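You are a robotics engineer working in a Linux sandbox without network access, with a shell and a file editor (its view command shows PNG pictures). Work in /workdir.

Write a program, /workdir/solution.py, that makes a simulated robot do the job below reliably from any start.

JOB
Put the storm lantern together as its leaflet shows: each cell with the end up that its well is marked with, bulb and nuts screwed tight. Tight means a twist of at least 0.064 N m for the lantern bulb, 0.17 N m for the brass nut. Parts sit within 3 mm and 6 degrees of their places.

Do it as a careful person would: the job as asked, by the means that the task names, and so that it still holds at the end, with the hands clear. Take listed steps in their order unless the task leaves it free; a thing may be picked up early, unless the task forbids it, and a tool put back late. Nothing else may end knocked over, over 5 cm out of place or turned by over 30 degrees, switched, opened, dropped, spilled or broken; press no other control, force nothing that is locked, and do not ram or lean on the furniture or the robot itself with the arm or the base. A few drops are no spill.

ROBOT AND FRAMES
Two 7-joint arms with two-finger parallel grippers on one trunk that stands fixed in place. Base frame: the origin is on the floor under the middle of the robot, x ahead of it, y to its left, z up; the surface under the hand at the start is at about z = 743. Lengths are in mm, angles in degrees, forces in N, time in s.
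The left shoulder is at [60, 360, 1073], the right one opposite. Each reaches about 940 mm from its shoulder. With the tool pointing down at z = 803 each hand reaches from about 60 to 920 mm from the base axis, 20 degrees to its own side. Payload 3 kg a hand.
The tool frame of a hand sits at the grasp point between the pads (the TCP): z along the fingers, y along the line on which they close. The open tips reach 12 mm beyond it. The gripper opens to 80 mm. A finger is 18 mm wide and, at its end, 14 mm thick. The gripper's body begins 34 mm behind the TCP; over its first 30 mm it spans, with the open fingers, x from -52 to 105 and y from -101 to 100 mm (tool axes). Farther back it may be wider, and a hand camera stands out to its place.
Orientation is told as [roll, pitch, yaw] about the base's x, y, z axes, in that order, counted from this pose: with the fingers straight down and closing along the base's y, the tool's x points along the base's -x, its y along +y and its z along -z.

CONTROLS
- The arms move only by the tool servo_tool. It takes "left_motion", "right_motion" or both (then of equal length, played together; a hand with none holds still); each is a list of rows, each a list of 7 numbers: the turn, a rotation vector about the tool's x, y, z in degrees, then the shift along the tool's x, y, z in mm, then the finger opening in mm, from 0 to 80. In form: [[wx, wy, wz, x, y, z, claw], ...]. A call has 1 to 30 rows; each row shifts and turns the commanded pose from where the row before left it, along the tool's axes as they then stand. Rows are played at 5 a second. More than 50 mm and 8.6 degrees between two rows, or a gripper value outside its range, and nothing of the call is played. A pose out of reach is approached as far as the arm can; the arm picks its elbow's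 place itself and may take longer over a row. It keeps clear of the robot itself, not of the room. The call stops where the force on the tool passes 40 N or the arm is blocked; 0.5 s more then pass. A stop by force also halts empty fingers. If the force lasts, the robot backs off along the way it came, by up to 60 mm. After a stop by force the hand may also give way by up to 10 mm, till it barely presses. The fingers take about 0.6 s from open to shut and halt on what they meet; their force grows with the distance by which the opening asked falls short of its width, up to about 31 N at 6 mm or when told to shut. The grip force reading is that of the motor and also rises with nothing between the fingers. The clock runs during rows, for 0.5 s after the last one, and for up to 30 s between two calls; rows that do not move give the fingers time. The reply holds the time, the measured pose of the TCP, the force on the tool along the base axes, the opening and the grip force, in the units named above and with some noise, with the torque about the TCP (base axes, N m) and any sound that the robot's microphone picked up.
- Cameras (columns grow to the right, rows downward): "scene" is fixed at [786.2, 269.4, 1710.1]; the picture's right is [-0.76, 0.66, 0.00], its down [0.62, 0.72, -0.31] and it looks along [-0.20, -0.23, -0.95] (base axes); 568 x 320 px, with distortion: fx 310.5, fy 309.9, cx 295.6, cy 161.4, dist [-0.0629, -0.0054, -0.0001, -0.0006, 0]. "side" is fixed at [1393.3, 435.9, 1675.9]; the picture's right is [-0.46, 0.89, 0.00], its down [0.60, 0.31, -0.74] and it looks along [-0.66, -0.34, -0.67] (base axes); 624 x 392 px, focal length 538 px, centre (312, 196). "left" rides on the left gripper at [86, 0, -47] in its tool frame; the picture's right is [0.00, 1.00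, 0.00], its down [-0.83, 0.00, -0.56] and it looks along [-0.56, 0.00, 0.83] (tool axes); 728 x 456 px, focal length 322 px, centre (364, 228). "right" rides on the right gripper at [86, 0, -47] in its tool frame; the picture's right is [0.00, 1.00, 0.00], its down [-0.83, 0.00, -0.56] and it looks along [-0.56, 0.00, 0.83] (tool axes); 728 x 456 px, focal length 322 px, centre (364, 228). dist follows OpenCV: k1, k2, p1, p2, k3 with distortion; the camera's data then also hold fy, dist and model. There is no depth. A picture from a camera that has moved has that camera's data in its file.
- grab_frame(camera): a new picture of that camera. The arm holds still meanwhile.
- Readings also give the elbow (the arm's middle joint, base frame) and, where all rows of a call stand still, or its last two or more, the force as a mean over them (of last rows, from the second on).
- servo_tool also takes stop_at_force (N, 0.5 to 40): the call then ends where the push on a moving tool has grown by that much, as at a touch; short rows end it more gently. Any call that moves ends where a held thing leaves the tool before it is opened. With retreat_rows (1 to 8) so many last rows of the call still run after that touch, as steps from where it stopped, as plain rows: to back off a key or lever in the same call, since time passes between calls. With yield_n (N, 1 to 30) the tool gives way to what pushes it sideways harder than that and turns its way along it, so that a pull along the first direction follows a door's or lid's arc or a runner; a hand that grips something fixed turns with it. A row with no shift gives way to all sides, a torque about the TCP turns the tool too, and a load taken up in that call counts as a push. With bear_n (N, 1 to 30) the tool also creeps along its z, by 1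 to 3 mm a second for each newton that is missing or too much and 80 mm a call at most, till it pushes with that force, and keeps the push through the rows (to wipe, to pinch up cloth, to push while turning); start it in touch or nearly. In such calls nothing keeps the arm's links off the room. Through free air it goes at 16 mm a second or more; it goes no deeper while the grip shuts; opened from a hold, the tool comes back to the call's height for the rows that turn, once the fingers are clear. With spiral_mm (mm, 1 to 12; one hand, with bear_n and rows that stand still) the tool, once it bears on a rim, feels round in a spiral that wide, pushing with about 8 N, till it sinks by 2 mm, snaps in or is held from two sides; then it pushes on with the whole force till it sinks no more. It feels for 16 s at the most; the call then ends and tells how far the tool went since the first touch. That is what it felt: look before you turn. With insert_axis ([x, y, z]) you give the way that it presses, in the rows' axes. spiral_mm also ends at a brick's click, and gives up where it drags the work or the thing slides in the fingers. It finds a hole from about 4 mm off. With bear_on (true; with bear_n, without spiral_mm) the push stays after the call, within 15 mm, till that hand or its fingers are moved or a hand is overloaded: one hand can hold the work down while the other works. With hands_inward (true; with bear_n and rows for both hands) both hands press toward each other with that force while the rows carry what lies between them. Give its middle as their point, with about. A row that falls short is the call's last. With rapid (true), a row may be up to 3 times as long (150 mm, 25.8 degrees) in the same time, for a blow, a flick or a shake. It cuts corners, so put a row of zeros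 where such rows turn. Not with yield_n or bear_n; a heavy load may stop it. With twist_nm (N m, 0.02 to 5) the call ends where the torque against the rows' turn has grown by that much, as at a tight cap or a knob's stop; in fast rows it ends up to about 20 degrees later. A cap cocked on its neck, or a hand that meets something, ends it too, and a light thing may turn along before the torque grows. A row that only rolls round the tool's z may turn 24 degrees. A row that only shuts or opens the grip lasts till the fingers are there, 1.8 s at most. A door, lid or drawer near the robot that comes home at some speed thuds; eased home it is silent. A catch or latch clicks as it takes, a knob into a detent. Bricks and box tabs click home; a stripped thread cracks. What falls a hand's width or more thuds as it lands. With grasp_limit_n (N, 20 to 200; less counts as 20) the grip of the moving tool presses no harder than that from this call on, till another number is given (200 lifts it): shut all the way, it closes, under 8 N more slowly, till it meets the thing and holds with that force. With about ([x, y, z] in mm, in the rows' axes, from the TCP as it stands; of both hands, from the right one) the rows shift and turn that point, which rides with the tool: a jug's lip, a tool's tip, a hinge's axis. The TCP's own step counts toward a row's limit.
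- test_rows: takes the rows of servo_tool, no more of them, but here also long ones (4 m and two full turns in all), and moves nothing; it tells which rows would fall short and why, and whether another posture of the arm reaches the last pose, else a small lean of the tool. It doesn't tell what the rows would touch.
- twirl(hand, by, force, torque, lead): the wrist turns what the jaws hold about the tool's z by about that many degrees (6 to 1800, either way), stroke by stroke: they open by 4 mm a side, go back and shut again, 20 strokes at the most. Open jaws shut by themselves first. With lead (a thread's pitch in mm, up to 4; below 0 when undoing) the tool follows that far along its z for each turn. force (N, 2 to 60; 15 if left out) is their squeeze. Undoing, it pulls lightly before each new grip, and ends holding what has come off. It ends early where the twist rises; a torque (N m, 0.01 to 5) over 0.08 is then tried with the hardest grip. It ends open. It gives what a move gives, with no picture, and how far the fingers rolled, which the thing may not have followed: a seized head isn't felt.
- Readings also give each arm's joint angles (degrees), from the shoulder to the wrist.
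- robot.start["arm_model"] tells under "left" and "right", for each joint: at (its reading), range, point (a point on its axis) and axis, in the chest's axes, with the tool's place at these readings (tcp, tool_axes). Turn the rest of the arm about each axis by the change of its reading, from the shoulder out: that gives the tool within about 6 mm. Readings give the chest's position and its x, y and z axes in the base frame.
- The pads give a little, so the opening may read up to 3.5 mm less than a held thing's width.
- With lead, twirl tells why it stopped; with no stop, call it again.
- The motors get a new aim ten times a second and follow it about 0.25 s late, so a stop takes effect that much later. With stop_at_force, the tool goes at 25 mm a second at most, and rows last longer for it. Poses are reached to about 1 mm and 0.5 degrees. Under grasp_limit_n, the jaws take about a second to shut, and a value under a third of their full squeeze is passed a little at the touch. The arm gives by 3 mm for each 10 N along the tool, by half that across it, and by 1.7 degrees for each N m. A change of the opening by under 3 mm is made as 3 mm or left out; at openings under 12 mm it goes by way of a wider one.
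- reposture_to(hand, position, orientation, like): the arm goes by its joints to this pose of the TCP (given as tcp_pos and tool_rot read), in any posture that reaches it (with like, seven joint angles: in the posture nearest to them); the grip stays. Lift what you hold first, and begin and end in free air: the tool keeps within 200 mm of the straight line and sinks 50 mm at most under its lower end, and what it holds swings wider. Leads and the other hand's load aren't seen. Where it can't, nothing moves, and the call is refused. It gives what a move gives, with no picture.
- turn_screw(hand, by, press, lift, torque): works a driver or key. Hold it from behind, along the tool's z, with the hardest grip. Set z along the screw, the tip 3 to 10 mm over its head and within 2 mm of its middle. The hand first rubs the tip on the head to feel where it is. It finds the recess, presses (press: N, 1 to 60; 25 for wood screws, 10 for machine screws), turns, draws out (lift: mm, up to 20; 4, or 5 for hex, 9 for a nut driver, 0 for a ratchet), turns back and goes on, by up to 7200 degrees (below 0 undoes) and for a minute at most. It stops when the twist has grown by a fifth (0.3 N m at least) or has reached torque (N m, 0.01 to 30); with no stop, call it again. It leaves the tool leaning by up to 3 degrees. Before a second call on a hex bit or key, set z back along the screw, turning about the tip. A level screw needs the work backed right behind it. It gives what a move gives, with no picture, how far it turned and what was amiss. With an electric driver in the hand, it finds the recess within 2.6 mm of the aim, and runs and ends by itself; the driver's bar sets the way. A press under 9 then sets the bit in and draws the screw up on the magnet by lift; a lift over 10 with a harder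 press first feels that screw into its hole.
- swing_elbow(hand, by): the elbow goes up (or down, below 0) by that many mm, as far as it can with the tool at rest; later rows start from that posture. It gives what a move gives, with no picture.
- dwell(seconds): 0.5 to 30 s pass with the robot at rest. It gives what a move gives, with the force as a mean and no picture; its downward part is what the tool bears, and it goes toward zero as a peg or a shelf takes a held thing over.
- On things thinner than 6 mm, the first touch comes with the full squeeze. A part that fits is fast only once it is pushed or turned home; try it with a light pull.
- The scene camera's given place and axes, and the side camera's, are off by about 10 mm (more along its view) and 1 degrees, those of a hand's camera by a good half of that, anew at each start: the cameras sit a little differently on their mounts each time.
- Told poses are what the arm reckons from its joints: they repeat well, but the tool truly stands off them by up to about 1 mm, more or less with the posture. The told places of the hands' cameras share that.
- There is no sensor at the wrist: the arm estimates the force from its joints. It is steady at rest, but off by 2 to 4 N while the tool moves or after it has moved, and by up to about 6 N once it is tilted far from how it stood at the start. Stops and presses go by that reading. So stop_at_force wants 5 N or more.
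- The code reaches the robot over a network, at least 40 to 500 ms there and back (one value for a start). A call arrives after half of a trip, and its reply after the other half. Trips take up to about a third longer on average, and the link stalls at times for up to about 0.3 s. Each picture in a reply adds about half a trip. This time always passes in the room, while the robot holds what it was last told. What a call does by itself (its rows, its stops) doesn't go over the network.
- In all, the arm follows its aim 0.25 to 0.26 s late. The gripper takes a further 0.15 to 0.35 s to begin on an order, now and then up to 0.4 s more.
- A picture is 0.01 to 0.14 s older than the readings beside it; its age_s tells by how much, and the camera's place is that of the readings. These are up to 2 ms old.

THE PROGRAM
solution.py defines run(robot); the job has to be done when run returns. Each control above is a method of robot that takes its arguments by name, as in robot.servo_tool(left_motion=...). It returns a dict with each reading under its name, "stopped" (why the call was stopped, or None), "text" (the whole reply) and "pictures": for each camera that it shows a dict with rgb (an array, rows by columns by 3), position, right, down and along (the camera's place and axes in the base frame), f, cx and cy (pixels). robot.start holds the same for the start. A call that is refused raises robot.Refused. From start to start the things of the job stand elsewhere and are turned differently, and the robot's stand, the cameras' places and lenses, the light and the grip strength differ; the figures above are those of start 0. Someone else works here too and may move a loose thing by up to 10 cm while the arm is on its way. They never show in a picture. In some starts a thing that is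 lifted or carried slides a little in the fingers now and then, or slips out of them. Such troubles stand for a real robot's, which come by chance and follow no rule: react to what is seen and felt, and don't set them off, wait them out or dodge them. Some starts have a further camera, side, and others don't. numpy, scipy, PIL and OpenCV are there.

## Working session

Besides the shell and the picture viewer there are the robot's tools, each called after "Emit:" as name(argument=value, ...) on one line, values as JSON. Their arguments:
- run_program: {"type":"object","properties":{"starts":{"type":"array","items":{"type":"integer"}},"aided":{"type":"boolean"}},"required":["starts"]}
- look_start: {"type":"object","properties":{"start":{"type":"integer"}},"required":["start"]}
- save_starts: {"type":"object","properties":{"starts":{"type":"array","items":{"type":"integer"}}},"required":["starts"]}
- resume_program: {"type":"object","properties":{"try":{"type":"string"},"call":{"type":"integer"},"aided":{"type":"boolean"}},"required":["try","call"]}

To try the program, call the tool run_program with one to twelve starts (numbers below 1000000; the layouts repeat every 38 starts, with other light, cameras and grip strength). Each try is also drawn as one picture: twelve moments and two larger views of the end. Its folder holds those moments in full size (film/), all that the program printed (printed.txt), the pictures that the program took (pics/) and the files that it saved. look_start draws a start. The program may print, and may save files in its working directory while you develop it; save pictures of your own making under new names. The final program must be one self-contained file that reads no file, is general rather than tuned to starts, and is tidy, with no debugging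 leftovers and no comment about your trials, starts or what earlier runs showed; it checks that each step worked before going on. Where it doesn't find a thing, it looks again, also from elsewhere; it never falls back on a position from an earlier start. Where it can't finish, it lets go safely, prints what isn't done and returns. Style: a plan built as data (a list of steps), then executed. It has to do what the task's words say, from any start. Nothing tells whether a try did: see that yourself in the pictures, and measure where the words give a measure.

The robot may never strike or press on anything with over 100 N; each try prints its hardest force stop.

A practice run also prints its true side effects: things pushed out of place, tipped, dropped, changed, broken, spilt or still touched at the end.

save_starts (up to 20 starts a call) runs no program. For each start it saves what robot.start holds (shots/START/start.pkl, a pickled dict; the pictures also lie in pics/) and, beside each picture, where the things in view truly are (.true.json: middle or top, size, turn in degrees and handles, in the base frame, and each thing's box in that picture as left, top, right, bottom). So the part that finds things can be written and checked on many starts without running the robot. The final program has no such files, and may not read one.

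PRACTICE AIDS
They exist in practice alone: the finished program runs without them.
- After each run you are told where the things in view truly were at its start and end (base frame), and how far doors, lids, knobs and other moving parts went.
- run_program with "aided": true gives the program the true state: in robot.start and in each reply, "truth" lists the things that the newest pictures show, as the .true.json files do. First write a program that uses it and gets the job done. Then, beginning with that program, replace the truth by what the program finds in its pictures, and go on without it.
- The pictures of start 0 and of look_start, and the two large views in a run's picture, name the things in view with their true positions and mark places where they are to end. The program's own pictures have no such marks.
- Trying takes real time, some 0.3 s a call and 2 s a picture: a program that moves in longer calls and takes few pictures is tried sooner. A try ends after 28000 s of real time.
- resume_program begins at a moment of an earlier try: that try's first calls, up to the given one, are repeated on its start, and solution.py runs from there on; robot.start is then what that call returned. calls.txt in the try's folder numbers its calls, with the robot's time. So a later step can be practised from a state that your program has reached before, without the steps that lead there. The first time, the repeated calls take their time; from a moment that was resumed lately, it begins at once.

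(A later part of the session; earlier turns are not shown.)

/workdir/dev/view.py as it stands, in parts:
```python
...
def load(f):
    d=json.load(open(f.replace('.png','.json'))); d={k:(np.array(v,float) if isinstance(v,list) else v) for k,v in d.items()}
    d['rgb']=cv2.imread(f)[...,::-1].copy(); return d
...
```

```bash
cd /workdir; cut -c1-330 $(ls -d runs/* | tail -1)/printed.txt | head -75
```

```text
[1.2] right n=3 {} pos [560.1, -99.3, 999.7] rot [-0.1, 0.1, 0.0] F [-1.4, 1.7, 1.1] T [-0.15, 0.03, 0.06] w 79.9 0.0 stop None pics [] q [20.7, 7.4, 7.0, 120.4, -1.2, 52.4, 28.4] 1.0s
go 1.2 [560.1, -99.3, 999.7] [-0.1, 0.1, 0.0] F [-1.4, 1.7, 1.1] T [-0.15, 0.03, 0.06] w 79.9 0.0 [20.7, 7.4, 7.0, 120.4, -1.2, 52.4, 28.4] None
z 2.1 [560.1, -99.8, 999.7] [0.0, 0.0, 0.0] F [-1.1, 1.9, 1.0] T [-0.13, 0.06, 0.05] w 79.9 0.1 [20.7, 7.2, 7.0, 120.5, -1.1, 52.3, 28.3] None
z 2.9 [560.1, -99.8, 999.7] [0.0, 0.0, 0.0] F [-1.1, 1.9, 1.0] T [-0.14, 0.06, 0.04] w 79.9 0.0 [20.7, 7.2, 7.0, 120.5, -1.1, 52.3, 28.3] None
z 3.8 [560.1, -99.8, 999.7] [0.0, 0.0, 0.0] F [-1.1, 1.9, 1.3] T [-0.14, 0.05, 0.04] w 79.9 0.0 [20.7, 7.3, 7.0, 120.5, -1.1, 52.3, 28.3] None
dw 5.4 [560.1, -99.8, 999.7] [0.0, 0.0, 0.0] F [-1.2, 1.8, 1.0] T [-0.12, 0.05, 0.04] w 79.9 0.2 [20.7, 7.2, 7.0, 120.5, -1.1, 52.3, 28.3] None
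dw 7.1 [560.1, -99.8, 999.7] [0.0, 0.0, 0.0] F [-1.1, 2.0, 1.0] T [-0.13, 0.05, 0.04] w 79.9 0.0 [20.7, 7.3, 7.0, 120.5, -1.1, 52.3, 28.3] None
y0.2 8.1 [560.1, -99.8, 999.7] [0.0, 0.0, 0.0] F [-1.3, 1.9, 1.1] T [-0.13, 0.03, 0.05] w 79.9 0.1 [20.7, 7.2, 7.0, 120.5, -1.1, 52.3, 28.3] None
y0.2 9.2 [560.1, -99.7, 999.7] [0.0, 0.0, 0.0] F [-1.0, 1.8, 1.1] T [-0.11, 0.05, 0.04] w 79.9 0.0 [20.7, 7.3, 7.0, 120.5, -1.1, 52.3, 28.3] None
y0.2 10.3 [560.1, -99.8, 999.7] [0.0, 0.0, 0.0] F [-1.0, 1.9, 0.9] T [-0.14, 0.07, 0.04] w 79.9 0.1 [20.7, 7.3, 7.0, 120.5, -1.1, 52.3, 28.3] None
y-0.2 11.3 [560.1, -99.8, 999.7] [0.0, 0.0, 0.0] F [-1.1, 1.8, 1.0] T [-0.11, 0.06, 0.04] w 79.9 0.1 [20.7, 7.3, 7.0, 120.5, -1.1, 52.3, 28.3] None
y-0.2 12.4 [560.1, -99.8, 999.7] [0.0, 0.0, 0.0] F [-1.0, 1.8, 0.9] T [-0.12, 0.06, 0.05] w 79.9 0.0 [20.7, 7.3, 7.0, 120.5, -1.1, 52.3, 28.3] None
y-0.2 13.4 [560.1, -99.8, 999.7] [0.0, 0.0, 0.0] F [-1.1, 2.1, 1.2] T [-0.14, 0.06, 0.04] w 79.9 0.1 [20.7, 7.3, 7.0, 120.5, -1.1, 52.3, 28.3] None
y-0.5 14.5 [560.1, -99.8, 999.7] [0.0, 0.0, 0.0] F [-1.2, 2.1, 1.1] T [-0.15, 0.05, 0.04] w 79.9 0.0 [20.7, 7.3, 7.0, 120.5, -1.1, 52.3, 28.3] None
y0.5 15.5 [560.1, -99.8, 999.7] [0.0, 0.0, 0.0] F [-1.2, 1.7, 1.0] T [-0.12, 0.04, 0.05] w 79.9 0.2 [20.7, 7.3, 7.0, 120.5, -1.1, 52.3, 28.3] None
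fast+3 17.2 [560.1, -19.9, 999.5] [0.0, 0.0, 0.0] F [0.7, -0.3, 0.0] T [0.03, 0.18, 0.05] w 79.9 0.1 [25.1, 14.0, 9.7, 111.4, -2.9, 54.9, 36.2] None
dw 18.9 [560.1, -20.0, 999.6] [0.0, 0.0, 0.0] F [0.7, -0.1, 0.3] T [0.0, 0.18, 0.05] w 79.9 0.1 [25.1, 14.0, 9.7, 111.4, -2.9, 54.9, 36.2] None
out 20.9 [778.5, -19.8, 999.4] [0.0, 0.0, 0.0] F [-0.2, 1.0, 0.1] T [0.01, -0.04, 0.04] w 79.9 0.0 [23.9, 65.2, 5.5, 25.9, -5.0, 89.0, 26.3] None
force: 0.0
right_joint angles: [23.9, 65.2, 5.5, 25.9, -5.0, 89.0, 26.3]
right_elbow: [351.2, -222.9, 1130.9]
right hand out of reach, approached as far as the arm can: row 5 (row 5: the arm is stretched; short by 6.0 mm and 0.0 degrees)
right joints allow a turn about the tool's z of: [90.0, -240.0]
chest position: [0.0, 0.1, 1073.1]
chest axes: [[1.0, 0.0, 0.0], [0.0, 1.0, 0.0], [0.0, 0.0, 1.0]]
back 24.6 [419.3, -19.6, 999.6] [0.0, 0.0, 0.0] F [1.4, 1.5, 0.7] T [0.1, 0.18, 0.04] w 79.9 0.1 [32.0, -3.8, 11.4, 134.3, 1.0, 49.5, 42.8] None
{'stopped': None, 'text': 'right hand would fall short: row 1 (row 1: the arm is stretched; short by 41.0 mm and 0.0 degrees; no clear posture reaches the last pose from here; it does with the tool turned by [21.0, -21.0, 0.0] degrees about the base axes)', 'right hand would fall short': 'row 1 (row 1: the arm is stretched; shor
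{'stopped': None, 'text': 'every row is in reach', 'every row is in reach': '', 'truth': [{'name': 'lantern base', 'centre': [562.0, -34.0, 829.0], 'size': [142.0, 100.0, 172.0], 'yaw': -73.0, 'tilt': 0, 'foot_top_z': [743.0, 915.0]}, {'name': 'lantern cell', 'centre': [792.0, 155.0, 774.0], 'size': [33.0, 33.0, 61.0], 'yaw': 10
rep 30.8 [560.3, -100.0, 1049.7] [0.0, -0.2, 170.0] F [-0.7, 1.7, 0.8] T [-0.16, 0.13, -0.2] w 79.9 0.2 [22.6, 4.0, 4.9, 116.8, -0.3, 59.4, -142.3] None
.7, 1.7, 0.8]
right_wrist_torque: [-0.16, 0.13, -0.2]
right_grip_width: 79.9
right_finger_force: 0.2
right_joint angles: [22.6, 4.0, 4.9, 116.8, -0.3, 59.4, -142.3]
right_elbow: [153.1, -314.0, 1382.9]
chest position: [0.0, 0.1, 1073.1]
chest axes: [[1.0, 0.0, 0.0], [0.0, 1.0, 0.0], [0.0, 0.0, 1.0]] 4.435686349868774
dw 32.4 [560.2, -100.0, 1049.7] [0.0, -0.2, 170.0] F [-0.9, 1.4, 0.8] T [-0.12, 0.13, -0.19] w 79.9 0.0 [22.6, 4.0, 4.9, 116.8, -0.3, 59.4, -142.3] None
rep 39.1 [560.0, -99.6, 1049.9] [0.2, 0.0, -79.7] F [0.3, 0.9, 0.9] T [-0.11, 0.05, 0.17] w 79.9 0.2 [27.4, 3.8, 0.2, 117.1, 0.0, 58.9, 107.3] None
10.892462253570557
rep 43.6 [479.9, -29.8, 1100.6] [89.9, 0.1, 0.2] F [0.9, 2.2, 0.9] T [0.15, 0.03, 0.63] w 79.9 0.1 [20.5, -3.7, -1.7, 141.0, 103.7, 77.4, -48.8] None
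14.66578483581543
rep 46.9 [560.3, -99.7, 1049.8] [-0.3, 0.0, 0.0] F [-0.9, 1.0, 1.6] T [0.04, -0.04, 0.11] w 79.9 0.1 [24.9, 4.0, 2.7, 116.7, -0.5, 59.4, 27.9] None
17.12450337409973
roll 49.8 [560.4, -100.2, 1049.8] [0.1, 0.1, -64.1] F [-0.5, 1.5, 0.2] T [-0.16, 0.1, 0.08] w 79.9 0.1 [26.1, 3.8, 1.3, 117.0, 0.0, 59.0, 91.5] None
roll 52.6 [560.0, -99.7, 1049.8] [0.0, -0.2, 0.0] F [-0.2, 1.9, 1.6] T [-0.03, 0.15, 0.14] w 79.9 0.1 [24.0, 3.8, 3.7, 117.1, -0.4, 59.0, 27.8] None
roll 55.5 [559.9, -100.0, 1049.7] [0.0, 0.1, -63.9] F [1.3, 1.4, 0.7] T [-0.14, 0.19, 0.01] w 79.9 0.1 [25.2, 3.9, 2.3, 117.0, -0.1, 59.2, 91.5] None
roll 58.3 [559.9, -100.0, 1049.8] [0.1, 0.2, -0.3] F [0.1, 1.0, 0.5] T [-0.08, 0.16, 0.03] w 79.9 0.1 [23.0, 3.9, 4.5, 116.8, -0.1, 59.4, 27.8] None
twist 0.03 59.4 [559.9, -100.0, 1049.9] [0.1, 0.2, -2.2] F [0.1, -0.1, 1.6] T [-0.16, 0.13, 0.12] w 79.9 0.1 [23.0, 3.9, 4.5, 116.8, -0.1, 59.4, 29.8] stopped in row 2 (right hand): the torque grew by the amount asked; the commanded pose is now the measured one
twist 0.03 60.4 [560.0, -100.0, 1049.9] [0.1, 0.2, -0.8] F [-1.3, 0.0, 1.0] T [0.01, -0.08, -0.01] w 79.9 0.0 [22.9, 3.9, 4.6, 116.8, -0.2, 59.4, 28.4] stopped in row 2 (right hand): the torque grew by the amount asked; the commanded pose is now the measured one
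twist 0.06 61.7 [560.0, -100.1, 1049.9] [0.1, 0.2, -8.1] F [1.9, 0.5, 0.5] T [0.17, 0.11, 0.17] w 79.9 0.1 [23.0, 3.9, 4.5, 116.9, -0.2, 59.3, 35.7] stopped in row 4 (right hand): the torque grew by the amount asked; the commanded pose is now the measured one
twist 0.06 62.7 [560.1, -100.1, 1049.8] [0.1, 0.2, -7.2] F [0.4, 1.3, 0.2] T [-0.2, 0.3, 0.0] w 79.9 0.0 [23.0, 3.9, 4.5, 116.9, -0.2, 59.4, 34.8] stopped in row 2 (right hand): the torque grew by the amount asked; the commanded pose is now the measured one
twist 0.1 63.9 [560.1, -100.2, 1049.8] [0.1, 0.2, -13.4] F [-0.2, -0.2, -0.2] T [0.23, 0.17, 0.04] w 79.9 0.1 [23.1, 3.9, 4.4, 116.9, -0.2, 59.3, 40.9] stopped in row 3 (right hand): the torque grew by the amount asked; the commanded pose is now the measured one
twist 0.1 67.4 [559.9, -100.1, 1049.8] [0.2, 0.3, 37.7] F [0.0, 1.5, 1.6] T [-0.09, 0.16, 0.13] w 79.9 0.0 [21.3, 4.0, 6.3, 116.7, -0.4, 59.6, -9.9] stopped in row 15 (right hand): the torque grew by the amount asked; the commanded pose is now the measured one
twist 0.2 71.0 [559.8, -100.1, 1049.6] [-0.3, 0.4, -22.6] F [0.9, 1.0, 2.0] T [0.03, 0.21, 0.11] w 79.9 0.1 [22.7, 4.1, 4.9, 116.6, -0.3, 59.8, 50.3] None
twist 0.2 75.1 [559.7, -99.8, 1049.6] [0.0, 0.4, 37.8] F [0.6, 0.3, 1.5] T [0.07, 0.15, 0.21] w 79.9 0.0 [20.6, 4.0, 7.0, 116.7, -0.7, 59.6, -9.8] None
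twirl 80.0 [559.7, -99.8, 1049.6] [0.0, 0.4, 37.8] F [0.7, 0.3, 1.6] T [0.08, 0.14, 0.22] w 0.0 0.0 [20.6, 4.0, 7.0, 116.7, -0.7, 59.6, -9.8] the jaws are shut, and hold nothing
ht_tcp_pos: [559.7, -99.8, 1049.6]
right_tool_rot: [0.0, 0.4, 37.8]
right_contact_force: [0.7, 0.3, 1.6]
right_mean force: [0.56, 0.37, 1.46]
right_wrist_torque: [0.08, 0.14, 0.22]
right_grip_width: 0.0
right_finger_force: 0.0
right_joint angles: [20.6, 4.0, 7.0, 116.7, -0.7, 59.6, -9.8]
right_elbow: [154.0, -314.1, 1382.0]
chest position: [0.0, 0.1, 1073.1]
chest axes: [[1.0, 0.0, 0.0], [0.0, 1.0, 0.0], [0.0, 0.0, 1.0]]
fingers rolled: 0.0
strokes: 0
stopped: the jaws are shut, and hold nothing
```

```bash
cd /workdir; cat > dev/p0_head.py <<'E'
"""Assemble the storm lantern as its leaflet shows.

Lengths are in mm and angles in degrees. A pose is a 4 x 4 matrix; a part's own frame
lies in the middle of its underside, with z up and x along the line of the rods.
"""
from dataclasses import dataclass, field

import cv2
import numpy as np
from scipy.spatial.transform import Rotation

E
cat > dev/p1_geom.py <<'E'

# ---------------------------------------------------------------- geometry

X, Y, Z = np.eye(3)


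def unit(v):
    v = np.asarray(v, float)
    return v / np.maximum(np.linalg.norm(v, axis=-1, keepdims=True), 1e-9)


def shift(*offset):
    pose = np.eye(4)
    pose[:3, 3] = np.hstack(offset)
    return pose


def turn(rotation_vector):
    pose = np.eye(4)
    pose[:3, :3] = cv2.Rodrigues(np.radians(np.asarray(rotation_vector, float)))[0]
    return pose


def inverse(pose):
    back = np.eye(4)
    back[:3, :3] = pose[:3, :3].T
    back[:3, 3] = -pose[:3, :3].T @ pose[:3, 3]
    return back


def apply(pose, points):
    return np.asarray(points, float) @ pose[:3, :3].T + pose[:3, 3]


def turn_between(a, b):
    """Rotation vector, in the axes of a, that turns a into b."""
    return Rotation.from_matrix(a[:3, :3].T @ b[:3, :3]).as_rotvec(degrees=True)


def distance(a, b):
    return float(np.linalg.norm(a[:3, 3] - b[:3, 3]))


def bearing(v):
    return float(np.degrees(np.arctan2(v[1], v[0])))


def heading(angle):
    return np.array([np.cos(np.radians(angle)), np.sin(np.radians(angle)), 0.0])


def angle_between(u, v):
    return float(np.degrees(np.arccos(np.clip(unit(u) @ unit(v), -1, 1))))


def wrap(angle, period=360):
    return (angle + period / 2) % period - period / 2


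def moved(pose, offset):
    """The pose shifted along the base axes."""
    return shift(offset) @ pose


def at_height(pose, z):
    return moved(pose, (z - pose[2, 3]) * Z)


def downward(yaw, lean=0.0, toward=None):
    """Tool pointing down with its camera facing `yaw`; the fingers lean to `toward`."""
    axis = -heading((yaw if toward is None else toward) + 90)
    return turn(lean * axis) @ turn(yaw * Z) @ turn(180 * Y)
E
cat > dev/p3_arm.py <<'E'

# ---------------------------------------------------------------- arms

OPEN = 80.0
FINGER_REACH = 12.0
HAND_BOXES = [((-21, -102, -112), (21, 102, -34)),    # body
              ((-52, -16, -83), (-21, 16, -46)),      # box on its back
              ((21, -5, -100), (80, 5, -72)),         # camera stalk
              ((75, -13, -83), (111, 13, -47)),       # camera
              ((-26, -60, -112), (26, 60, -72)),      # shoulder of the body
              ((-32, -32, -112), (32, 32, -88))]      # flange


def finger_boxes(opening):
    boxes = []
    for side in (1, -1):
        for half_x, inner, outer, back, front in ((9, 0, 14.5, -8, FINGER_REACH), (10.5, 8, 26, -34, -8)):
            ys = sorted([side * (opening / 2 + inner), side * (opening / 2 + outer)])
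            boxes.append(((-half_x, ys[0], back), (half_x, ys[1], front)))
    return boxes


def hand_gap(tool, opening, points):
    """Least distance from the hand at this pose to any of the points."""
    if not len(points):
        return np.inf
    local = apply(inverse(tool), points)
    local = local[np.einsum('ij,ij->i', local, local) < 200 ** 2]
    if not len(local):
        return 50.0
    low, high = np.array(HAND_BOXES + finger_boxes(opening), float).transpose(1, 0, 2)
    outside = np.maximum(np.maximum(low[:, None] - local, local - high[:, None]), 0)
    gap = np.sqrt(np.einsum('bij,bij->bi', outside, outside).min())
    wrist = np.hypot(np.maximum(np.hypot(local[:, 0], local[:, 1]) - 45, 0), np.maximum(local[:, 2] + 110, 0))
    return float(min(gap, wrist.min(), 50.0))


def hand_corners(tool, opening):
    boxes = HAND_BOXES + finger_boxes(opening)
    return apply(tool, [(x[0], y[1], z[2]) for box in boxes for x in box for y in box for z in box])


def segment_gap(a, b, points):
    along = np.clip((points - a) @ (b - a) / ((b - a) @ (b - a)), 0, 1)
    return float(np.linalg.norm(points - a - along[:, None] * (b - a), axis=1).min())


class Trouble(Exception):
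    """A step did not work out; the message says what was seen or felt."""


class Arm:
    """One arm: its kinematics, its moves and its camera."""

    def __init__(self, robot, side):
        self.robot, self.side = robot, side
        model = robot.start['arm_model'][side]
        chest = np.eye(4)
        chest[:3, :3] = np.array(robot.start['chest axes']).T
        chest[:3, 3] = robot.start['chest position']
        self.rest_joints = np.array(model['at'], float)
        self.limits = np.array(model['range'], float)
        self.points = apply(chest, model['point'])
        self.axes = unit(np.array(model['axis']) @ chest[:3, :3].T)
        self.rest_tool = shift(apply(chest, model['tcp']))
        self.rest_tool[:3, :3] = Rotation.from_matrix(chest[:3, :3] @ np.array(model['tool_axes']).T).as_matrix()
        self.roll_sign = np.sign(self.axes[6] @ self.rest_tool[:3, 2])
        self.shoulder = self.points[0]
        self.mount_error = np.zeros(6)
        self.opening = OPEN
        self.take(robot.start)
        self.aim = self.tool

    # -- readings

    def take(self, reply):
        self.reply = reply
        self.tool = shift(reply[self.side + '_tcp_pos'])
        angles = Rotation.from_euler('xyz', reply[self.side + '_tool_rot'], degrees=True)
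        self.tool[:3, :3] = angles.as_matrix() @ np.diag([-1.0, 1.0, -1.0])
        self.joints = np.array(reply[self.side + '_joint angles'], float)
        self.width = reply[self.side + '_grip_width']
        self.force = np.array(reply[self.side + '_contact_force'], float)
        self.torque = np.array(reply[self.side + '_wrist_torque'], float)

    def look(self):
        picture = self.robot.grab_frame(camera=self.side)['pictures'][self.side]
        return View(self, picture)

    # -- kinematics

    def forward(self, joints):
        chain, points, axes = np.eye(4), [], []
        for point, axis, angle in zip(self.points, self.axes, joints - self.rest_joints):
            points.append(chain[:3, :3] @ point + chain[:3, 3])
            axes.append(chain[:3, :3] @ axis)
            joint = turn(axis * angle)
            joint[:3, 3] = point - joint[:3, :3] @ point
            chain = chain @ joint
        return chain @ self.rest_tool, np.array(points), np.array(axes)

    def posture(self, tool):
        """Joint angles that reach the pose with the elbow up and room to spare, or None."""
        if np.linalg.norm(tool[:3, 3] - 207 * tool[:3, 2] - self.shoulder) > 805:
            return None
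        first = self.axes[0][2] * bearing(tool[:3, 3] - 207 * tool[:3, 2] - self.shoulder)
        joints = np.array([first, 15, 0, 110, 0, 60, 0.0])
        joints[6] = self.roll_sign * bearing((inverse(self.forward(joints)[0]) @ tool)[:3, 0])
        for _ in range(30):
            now, points, axes = self.forward(joints)
            error = np.r_[(tool[:3, 3] - now[:3, 3]) / 300, now[:3, :3] @ np.radians(turn_between(now, tool))]
            if np.linalg.norm(error) < 0.002:
                break
            jacobian = np.r_[np.cross(axes, now[:3, 3] - points).T / 300, axes.T]
            jacobian[:, 2] = 0
            step = np.degrees(jacobian.T @ np.linalg.solve(jacobian @ jacobian.T + 1e-3 * np.eye(6), error))
            joints = joints + step * min(1, 30 / np.abs(step).max())
            joints[3] = max(joints[3], 31)
        else:
            return None
        middle = self.limits[6].mean()
        joints[6] = middle + wrap(joints[6] - middle)
        return joints if self.joint_room(joints) > 2 else None

    def joint_room(self, joints):
        return float(np.minimum(joints - self.limits[:, 0], self.limits[:, 1] - joints).min())

    def link_gap(self, joints, points):
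        """Least distance from the forearm and the wrist to any of the points."""
        tool, at, _ = self.forward(joints)
        wrist_end = tool[:3, 3] - 207 * tool[:3, 2]
        return min(segment_gap(at[3], at[4], points) - 65, segment_gap(at[4], wrist_end, points) - 58)

    # -- moves

    def rows(self, way, step, swing):
        rows, pose = [], self.aim
        for goal in way:
            rotation, offset = turn_between(pose, goal), goal[:3, 3] - pose[:3, 3]
            count = max(1, int(np.ceil(max(np.linalg.norm(offset) / step, np.linalg.norm(rotation) / swing))))
            for _ in range(count):
                along = pose[:3, :3].T @ offset / count
                rows.append([float(v) for v in (*rotation / count, *along, self.opening)])
                pose = pose @ shift(along) @ turn(rotation / count)
        return rows

    def play(self, rows, **options):
        """Send rows; returns why they were stopped, or None."""
        for first in range(0, len(rows), 30):
            self.take(self.robot.servo_tool(**{self.side + '_motion': rows[first:first + 30]}, **options))
            if self.reply['stopped']:
                break
        return self.reply['stopped']

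    def follow(self, way, step=40.0, swing=8.0, **options):
        """Go through the poses in straight lines; returns why it was stopped, or None."""
        rows = self.rows(way, step, swing)
        stopped = self.play(rows + [[0.0] * 6 + [self.opening]], **options)
        self.aim = way[-1]
        if stopped or distance(self.aim, self.tool) > 0.9 or np.linalg.norm(turn_between(self.aim, self.tool)) > 0.7:
            self.aim = self.tool
        return stopped

    def move(self, *way, step=40.0):
        """A move through free air, which has to arrive."""
        for _ in range(3):
            stopped = self.follow(way, step)
            if stopped:
                raise Trouble(f'the {self.side} arm {stopped}')
            if distance(self.tool, way[-1]) < 0.9 and np.linalg.norm(turn_between(self.tool, way[-1])) < 0.7:
                return
            way = way[-1:]
        if distance(self.tool, way[-1]) > 3:
            raise Trouble(f'the {self.side} arm falls short of its goal')

    def crossing(self, start, goal):
        """Poses from start to goal that roll the wrist the way its joint allows."""
        joints = self.posture(goal)
        if joints is None:
            raise Trouble(f'the {self.side} arm cannot reach its goal')
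        roll_a, roll_b = self.roll_sign * self.joints[6], self.roll_sign * joints[6]
        a, b = start @ turn(-roll_a * Z), goal @ turn(-roll_b * Z)
        swing = turn_between(a, b)

        def between(s):
            pose = a @ turn(s * swing) @ turn((roll_a + s * (roll_b - roll_a)) * Z)
            return moved(pose, s * (goal[:3, 3] - start[:3, 3]))
        total = sum(np.linalg.norm(turn_between(between(s), between(s + 0.1))) for s in np.arange(10) / 10)
        count = max(1, int(np.ceil(max(total / 7.6, distance(start, goal) / 39))))
        return [between((k + 1) / count) for k in range(count)]

    def grip(self, opening, **options):
        self.opening = float(np.clip(opening, 0, OPEN))
        self.play([[0.0] * 6 + [self.opening]], **options)
E
cat > dev/collect.py <<'E'

class View:
    def __init__(s,arm,pic):
        s.d=dict(side=arm.side,tool=arm.tool.copy(),width=arm.width,joints=arm.joints,pic=pic)
import pickle,time
def log(a,tag=''):
    print(tag,a.side,a.reply['t'],a.tool[:3,3].round(1),a.reply[a.side+'_tool_rot'],a.joints,'ik',None if a.posture(a.tool) is None else a.posture(a.tool).round())
CAMERA=np.array([86.,0,-47]); GAZE=np.array([-.5626,0,.8268])
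def run(robot):
    arms={s:Arm(robot,s) for s in ('left','right')}
    views=[]
    def travel(a,goal,z=1000):
        s=a.aim; top=at_height(s,max(z,s[2,3])); g=at_height(goal,max(z,goal[2,3]))
        a.move(top,*a.crossing(top,g),goal)
    def park(a): travel(a,shift(380,np.sign(a.shoulder[1])*330,1180)@downward(0))
    def shot(a,tag):
        v=a.look(); v.d['tag']=tag; views.append(v.d); log(a,tag)
    T={}
    for t in robot.start['truth']: T.setdefault(t['name'],[]).append(t)
    park(arms['right'])
    for s in ('left','right'):
        a=arms[s]; sg=np.sign(a.shoulder[1])
        for x,z,lean in ((420,1030,30),(640,1030,22)):
            travel(a,shift(x,sg*125-(30 if s=='left' else 0),z)@downward(0,lean)); shot(a,'over')
        b=[t for t in robot.grab_frame(camera='scene')['truth']+robot.start['truth'] if t['name']=='lantern base'][0]
        c=np.array(b['centre'][:2]+[800.])
        out=bearing(c-a.shoulder)
        for rel,lean0,d in ((-85,0,240),(-40,-12,260),(0,25,250),(45,0,330),(95,0,240)) if s=='right' else ((85,0,240),(40,-12,260),(0,25,250),(-45,0,330),(-95,0,240)):
            for extra in (0,12,24,36):
                R=turn(-extra*heading(out+90))@downward(out+rel,lean0)
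                g=shift(c-R[:3,:3]@(CAMERA+d*GAZE))@R
                while hand_corners(g,80)[:,2].min()<940: g=moved(g,-5*R[:3,:3]@GAZE)
                if a.posture(g) is not None and a.posture(at_height(g,max(g[2,3],980))) is not None:
                    travel(a,g,980); shot(a,'cal'); break
        park(a)
    pickle.dump(views,open('views.pkl','wb'))
E
cat dev/p0_head.py dev/p1_geom.py dev/p3_arm.py dev/collect.py > solution.py
python3 - <<'E'
import pickle,time,numpy as np
exec(open('/workdir/solution.py').read())
class R: start=pickle.load(open('/workdir/shots/0/start.pkl','rb'))
for s in ('left','right'):
    a=Arm(R,s); print(a.roll_sign,a.forward(a.joints)[0].round(2),a.tool.round(2))
    t=time.time()
    for g in (a.tool,shift(560,-100,1050)@downward(170),shift(480,-30,1100)@turn(90*X*(1 if s=='right' else -1))@downward(0),shift(896,62,798)@downward(-20,40),shift(300,0,760)@downward(0)):
        q=a.posture(g); print(None if q is None else q.round())
    print(time.time()-t)
print(downward(0,30).round(2))
E
```

```text
-1.0 [[-1.00000e+00  0.00000e+00  0.00000e+00  4.62340e+02]
 [ 0.00000e+00  1.00000e+00  0.00000e+00  2.66740e+02]
 [-0.00000e+00  0.00000e+00 -1.00000e+00  1.04524e+03]
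 [ 0.00000e+00  0.00000e+00  0.00000e+00  1.00000e+00]] [[-1.0000e+00  0.0000e+00  0.0000e+00  4.6220e+02]
 [ 0.0000e+00  1.0000e+00  0.0000e+00  2.6690e+02]
 [ 0.0000e+00  0.0000e+00 -1.0000e+00  1.0447e+03]
 [ 0.0000e+00  0.0000e+00  0.0000e+00  1.0000e+00]]
[ 13. -22.   0. 146.  -0.  56.  13.]
[  43.   24.    0.   88.   -0.   68. -147.]
[ 27.  -0.   0. 137. 110.  72. -50.]
[20. 79.  0. 47.  1. 15. -1.]
[ 56.  23.   0. 147.  -0.  10.  56.]
0.0052869319915771484
1.0 [[-1.00000e+00  0.00000e+00 -0.00000e+00  5.53640e+02]
 [ 0.00000e+00  1.00000e+00  0.00000e+00 -1.57070e+02]
 [ 0.00000e+00  0.00000e+00 -1.00000e+00  1.07169e+03]
 [ 0.00000e+00  0.00000e+00  0.00000e+00  1.00000e+00]] [[-1.0000e+00  0.0000e+00  0.0000e+00  5.5380e+02]
 [ 0.0000e+00  1.0000e+00  0.0000e+00 -1.5700e+02]
 [ 0.0000e+00  0.0000e+00 -1.0000e+00  1.0713e+03]
 [ 0.0000e+00  0.0000e+00  0.0000e+00  1.0000e+00]]
[ 22.  -2.   0. 121.  -0.  61.  22.]
[  27.    4.    0.  117.   -0.   59. -143.]
[ 19.  -4.   0. 141. 104.  77. -49.]
None
[ 56.  23.   0. 147.  -0.  10.  56.]
0.0035898685455322266
[[-0.87  0.    0.5   0.  ]
 [-0.    1.   -0.    0.  ]
 [-0.5  -0.   -0.87  0.  ]
 [ 0.    0.    0.    1.  ]]
```

```bash
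cd /workdir; sed -i 's/((420,1030,30),(640,1030,22))/((400,1030,-28),(620,1030,-18))/; s/(-40,-12,260),(0,25,250)/(-40,10,250),(0,-25,250)/; s/(40,-12,260),(0,25,250)/(40,10,250),(0,-25,250)/' dev/collect.py
cat dev/p0_head.py dev/p1_geom.py dev/p3_arm.py dev/collect.py > solution.py
```

```text
(no output)
```

Emit:
run_program(starts=[0,34], aided=true)

```text
start 0: the program ran to its end; ended at 54 s after 33 calls; force stops 0; side effects: none; picture: runs/007_start0/film.png
truly, at the start (base frame, mm): lantern base middle [562.0, -34.0, 829.0], turned -73.0 degrees; lantern cell middle [792.0, 155.0, 774.0], turned 101.0 degrees; lantern cell middle [731.0, 157.0, 774.0], turned 51.0 degrees; lantern cell middle [765.0, 93.0, 774.0], turned -156.0 degrees; lantern cell middle [745.0, -35.0, 774.0], turned 150.0 degrees; battery lid middle [733.0, -149.0, 765.0], turned -17.0 degrees; reflector cone middle [631.0, 104.0, 751.0], turned -74.0 degrees; lantern globe middle [339.0, 145.0, 781.0], turned 129.0 degrees; lantern hood middle [355.0, -87.0, 770.0], turned 63.0 degrees; lantern bulb middle [442.0, 67.0, 758.0], turned 10.0 degrees; brass nut middle [423.0, 129.0, 751.0], turned 75.0 degrees; brass nut middle [352.0, 65.0, 751.0], turned -94.0 degrees; storm lantern leaflet middle [525.0, -369.0, 873.0], turned 170.0 degrees; spinner crank middle [700.0, -564.0, 1028.0], turned to 0.0 degrees (shut 0.0, open 360.0)
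truly, at the end (base frame, mm): lantern base middle [562.0, -34.0, 829.0], turned -73.0 degrees; lantern cell middle [792.0, 155.0, 774.0], turned 101.0 degrees; lantern cell middle [731.0, 157.0, 774.0], turned 51.0 degrees; lantern cell middle [765.0, 93.0, 774.0], turned -156.0 degrees; lantern cell middle [745.0, -35.0, 774.0], turned 150.0 degrees; battery lid middle [733.0, -149.0, 765.0], turned -17.0 degrees; reflector cone middle [631.0, 104.0, 751.0], turned -74.0 degrees; lantern globe middle [339.0, 145.0, 781.0], turned 129.0 degrees; lantern hood middle [355.0, -87.0, 770.0], turned 63.0 degrees; lantern bulb middle [442.0, 67.0, 758.0], turned 10.0 degrees; brass nut middle [423.0, 129.0, 751.0], turned 75.0 degrees; brass nut middle [352.0, 65.0, 751.0], turned -94.0 degrees; storm lantern leaflet middle [525.0, -369.0, 873.0], turned 170.0 degrees; spinner crank middle [700.0, -564.0, 1028.0], turned to 0.0 degrees (shut 0.0, open 360.0)
truly, parts that move: spinner crank turns from 0 (shut) to 360 (open) degrees: 0 at the start, 0 to 0 on the way, 0 at the end
over left 4.9 [ 400.    95.  1029.9] [0.1, 27.9, 0.1] [ 14.5  -3.2  17.  126.5  15.1  81.2  25.7] ik [ 32.  -3.   0. 127.  14.  81.  26.]
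over left 7.6 [ 620.    95.  1029.7] [0.0, 17.9, 0.0] [12.8 25.3 12.6 88.1  2.1 83.5 24.5] ik [23. 25.  0. 88.  7. 84. 21.]
cal left 10.7 [526.5 -71.9 955. ] [-0.1, 0.0, 47.0] [ 33.4  22.4  10.3 106.2  -4.9  51.8  92.9] ik [ 43.  22.   0. 106.  -0.  52.  90.]
cal left 13.6 [473.8 -36.4 954.8] [0.2, -9.9, 1.8] [ 31.3  10.5  13.9 125.7 -15.9  38.5  58.6] ik [ 45.  10.   0. 126. -12.  38.  56.]
cal left 16.7 [576.3 -45.4 968.1] [-0.2, 25.1, -38.4] [ 27.1  44.1  17.1  67.1 -10.   95.5   5.2] ik [38. 43.  0. 67.  0. 95. -0.]
cal left 19.6 [ 550.2   65.  1025.4] [0.4, 0.1, -83.1] [  7.6   7.3  24.2 117.2  -3.9  56.  -49.3] ik [ 31.   7.   0. 117.  -0.  56. -52.]
cal left 22.5 [597.7   3.4 955.8] [0.2, -0.1, -133.3] [  8.6  26.1  27.8 103.6 -14.6  53.7 -90.6] ik [  34.   23.    0.  104.    0.   52. -100.]
over right 30.5 [ 400.2 -124.3 1030. ] [0.0, 27.8, -0.1] [ 21.1  -5.6   7.5 129.3  13.7  81.4  23.3] ik [ 29.  -6.   0. 129.  13.  81.  24.]
over right 33.2 [ 620.  -124.7 1029.4] [0.1, 17.9, -0.2] [17.3 22.7  4.  91.4  5.1 82.7 20.1] ik [21. 23.  0. 91.  6. 83. 19.]
cal right 36.5 [530.1   6.8 955.3] [-0.2, 0.0, -52.0] [ 34.9  16.    3.3 115.4  -1.2  48.9  90.8] ik [ 38.  16.   0. 115.  -0.  49.  90.]
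cal right 39.4 [474.1 -23.  954.4] [-0.1, -10.0, -7.2] [ 34.1   4.4   6.1 133.8 -13.6  35.8  58.1] ik [ 40.   4.   0. 134. -13.  36.  58.]
cal right 42.5 [577.1 -23.9 967.6] [0.0, 25.1, 33.1] [28.4 34.   6.  82.6 -2.8 88.7  1.8] ik [33. 34.  0. 83. -0. 89. -0.]
cal right 45.4 [ 540.9 -131.2 1025.5] [-0.1, 0.0, 77.9] [ 1.700e+01  3.000e-01  8.400e+00  1.253e+02 -1.000e-01  5.440e+01
 -5.240e+01] ik [ 25.   0.   0. 125.  -0.  54. -52.]
cal right 48.3 [593.7 -74.  955.4] [0.3, -0.1, 128.1] [ 16.6  17.8  12.2 113.2  -4.8  49.8 -96.7] ik [  28.   17.    0.  113.    0.   50. -100.]

start 34: the program ran to its end; ended at 57 s after 36 calls; force stops 0; side effects: none; picture: runs/007_start34/film.png
truly, at the start (base frame, mm): lantern base middle [802.0, -140.0, 829.0], turned 6.0 degrees; lantern cell middle [611.0, 79.0, 774.0], turned 171.0 degrees; lantern cell middle [654.0, 12.0, 774.0], turned -52.0 degrees; lantern cell middle [703.0, 123.0, 774.0], turned 82.0 degrees; lantern cell middle [724.0, 56.0, 774.0], turned -109.0 degrees; battery lid middle [846.0, 36.0, 765.0], turned -87.0 degrees; reflector cone middle [590.0, -215.0, 751.0], turned 89.0 degrees; lantern globe middle [672.0, -94.0, 781.0], turned -156.0 degrees; lantern hood middle [798.0, -388.0, 770.0], turned 6.0 degrees; lantern bulb middle [575.0, -115.0, 756.0], turned -109.0 degrees; brass nut middle [625.0, -373.0, 751.0], turned -160.0 degrees; brass nut middle [913.0, -213.0, 751.0], turned 118.0 degrees; large tier middle [653.0, 207.0, 756.0], turned -90.0 degrees; auger cap middle [625.0, 313.0, 757.0], turned -90.0 degrees; thumb nut middle [625.0, 383.0, 751.0], turned -90.0 degrees; small tier middle [757.0, 281.0, 756.0], turned -90.0 degrees
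truly, at the end (base frame, mm): lantern base middle [802.0, -140.0, 829.0], turned 6.0 degrees; lantern cell middle [611.0, 79.0, 774.0], turned 171.0 degrees; lantern cell middle [654.0, 12.0, 774.0], turned -52.0 degrees; lantern cell middle [703.0, 123.0, 774.0], turned 82.0 degrees; lantern cell middle [724.0, 56.0, 774.0], turned -109.0 degrees; battery lid middle [846.0, 36.0, 765.0], turned -87.0 degrees; reflector cone middle [590.0, -215.0, 751.0], turned 89.0 degrees; lantern globe middle [672.0, -94.0, 781.0], turned -156.0 degrees; lantern hood middle [798.0, -388.0, 770.0], turned 6.0 degrees; lantern bulb middle [575.0, -115.0, 756.0], turned -109.0 degrees; brass nut middle [625.0, -373.0, 751.0], turned -160.0 degrees; brass nut middle [913.0, -213.0, 751.0], turned 118.0 degrees
over left 4.3 [ 399.7   95.4 1030.3] [0.1, 27.9, 0.2] [ 21.9  -3.2   9.5 126.6  14.8  81.2  26. ] ik [ 32.  -3.   0. 127.  14.  81.  26.]
over left 7.2 [ 619.9   95.1 1029.9] [-0.1, 17.9, -0.2] [18.4 24.8  5.7 88.2  4.8 83.5 22.6] ik [23. 25.  0. 88.  7. 84. 21.]
cal left 10.9 [ 688.7 -157.   974. ] [-24.0, -1.9, 51.5] [42.  43.  -3.1 77.1 -0.6 36.  91.7] ik [40. 43.  0. 77. -4. 36. 93.]
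cal left 13.9 [ 652.1 -131.8  964.5] [-8.2, -19.1, 8.3] [ 40.7  36.8   0.2  86.8 -14.3  38.3  57.5] ik [ 41.  37.   0.  87. -14.  38.  57.]
cal left 16.8 [723.3 -87.2 957.5] [-0.1, -10.9, -33.7] [ 26.4  48.5  11.8  65.8 -10.5  55.7   4.9] ik [34. 48.  0. 66.  0. 55.  0.]
cal left 19.6 [ 745.1  -16.8 1006.4] [8.7, -8.4, -79.6] [ 15.   41.7  19.8  72.3 -14.5  56.3 -43.5] ik [ 29.  40.   0.  73.   1.  55. -51.]
cal left 22.6 [784.4 -39.2 975.4] [23.9, 2.0, -128.6] [ 10.4  49.3  26.7  70.7 -24.7  41.  -89.2] ik [  29.   46.    0.   72.    4.   39. -103.]
over right 30.6 [ 399.8 -124.9 1029.9] [0.1, 28.1, 0.2] [ 13.4  -5.7  14.8 129.2  14.3  81.9  22.4] ik [ 29.  -5.   0. 129.  13.  82.  24.]
over right 33.4 [ 620.3 -125.2 1029.6] [0.1, 18.1, 0.0] [11.4 23.1 11.1 91.2  2.6 82.9 21.6] ik [21. 23.  0. 91.  6. 83. 19.]
cal right 37.3 [783.  -91.3 956. ] [0.1, -0.1, -68.5] [21.7 49.5 -2.2 60.4  1.6 70.  88.3] ik [20. 49.  0. 61. -0. 70. 89.]
cal right 40.3 [ 720.8 -104.5  954.6] [0.0, -9.9, -23.6] [ 21.2  31.2   1.5  93.6 -10.6  48.8  52.6] ik [ 22.  31.   0.  94. -10.  49.  52.]
cal right 43.1 [ 752.1 -154.6  960.9] [0.1, 1.0, 16.7] [ 9.2 38.2  9.8 79.5 -6.6 63.9  3.3] ik [17. 38.  0. 80.  0. 64. -0.]
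cal right 47.1 [ 754.2 -227.9 1026.2] [-0.1, 0.0, 61.4] [ -1.7  31.6  16.2  81.7  -9.2  68.  -45.7] ik [ 11.  31.   0.  82.  -0.  67. -51.]
cal right 50.1 [ 821.  -188.7  955.5] [0.1, -0.3, 111.4] [  1.3  54.6  21.4  54.2 -17.7  74.1 -92.3] ik [ 13.  53.   0.  55.   0.  73. -99.]
```

```bash
cd /workdir; ls runs; ls runs/*34; cat runs/*start34/printed.txt | head -30
```

```text
003_start0
004_start0
005_start0
006_start0
007_start0
007_start34
calls.txt
film
film.png
pics
printed.txt
solution.py
views.pkl
over left 4.3 [ 399.7   95.4 1030.3] [0.1, 27.9, 0.2] [ 21.9  -3.2   9.5 126.6  14.8  81.2  26. ] ik [ 32.  -3.   0. 127.  14.  81.  26.]
over left 7.2 [ 619.9   95.1 1029.9] [-0.1, 17.9, -0.2] [18.4 24.8  5.7 88.2  4.8 83.5 22.6] ik [23. 25.  0. 88.  7. 84. 21.]
cal left 10.9 [ 688.7 -157.   974. ] [-24.0, -1.9, 51.5] [42.  43.  -3.1 77.1 -0.6 36.  91.7] ik [40. 43.  0. 77. -4. 36. 93.]
cal left 13.9 [ 652.1 -131.8  964.5] [-8.2, -19.1, 8.3] [ 40.7  36.8   0.2  86.8 -14.3  38.3  57.5] ik [ 41.  37.   0.  87. -14.  38.  57.]
cal left 16.8 [723.3 -87.2 957.5] [-0.1, -10.9, -33.7] [ 26.4  48.5  11.8  65.8 -10.5  55.7   4.9] ik [34. 48.  0. 66.  0. 55.  0.]
cal left 19.6 [ 745.1  -16.8 1006.4] [8.7, -8.4, -79.6] [ 15.   41.7  19.8  72.3 -14.5  56.3 -43.5] ik [ 29.  40.   0.  73.   1.  55. -51.]
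cal left 22.6 [784.4 -39.2 975.4] [23.9, 2.0, -128.6] [ 10.4  49.3  26.7  70.7 -24.7  41.  -89.2] ik [  29.   46.    0.   72.    4.   39. -103.]
over right 30.6 [ 399.8 -124.9 1029.9] [0.1, 28.1, 0.2] [ 13.4  -5.7  14.8 129.2  14.3  81.9  22.4] ik [ 29.  -5.   0. 129.  13.  82.  24.]
over right 33.4 [ 620.3 -125.2 1029.6] [0.1, 18.1, 0.0] [11.4 23.1 11.1 91.2  2.6 82.9 21.6] ik [21. 23.  0. 91.  6. 83. 19.]
cal right 37.3 [783.  -91.3 956. ] [0.1, -0.1, -68.5] [21.7 49.5 -2.2 60.4  1.6 70.  88.3] ik [20. 49.  0. 61. -0. 70. 89.]
cal right 40.3 [ 720.8 -104.5  954.6] [0.0, -9.9, -23.6] [ 21.2  31.2   1.5  93.6 -10.6  48.8  52.6] ik [ 22.  31.   0.  94. -10.  49.  52.]
cal right 43.1 [ 752.1 -154.6  960.9] [0.1, 1.0, 16.7] [ 9.2 38.2  9.8 79.5 -6.6 63.9  3.3] ik [17. 38.  0. 80.  0. 64. -0.]
cal right 47.1 [ 754.2 -227.9 1026.2] [-0.1, 0.0, 61.4] [ -1.7  31.6  16.2  81.7  -9.2  68.  -45.7] ik [ 11.  31.   0.  82.  -0.  67. -51.]
cal right 50.1 [ 821.  -188.7  955.5] [0.1, -0.3, 111.4] [  1.3  54.6  21.4  54.2 -17.7  74.1 -92.3] ik [ 13.  53.   0.  55.   0.  73. -99.]
```

```bash
cd /workdir; sed -i 's/; log(a,tag)$//' dev/collect.py; cat dev/p0_head.py dev/p1_geom.py dev/p3_arm.py dev/collect.py > solution.py
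```

```text
(no output)
```

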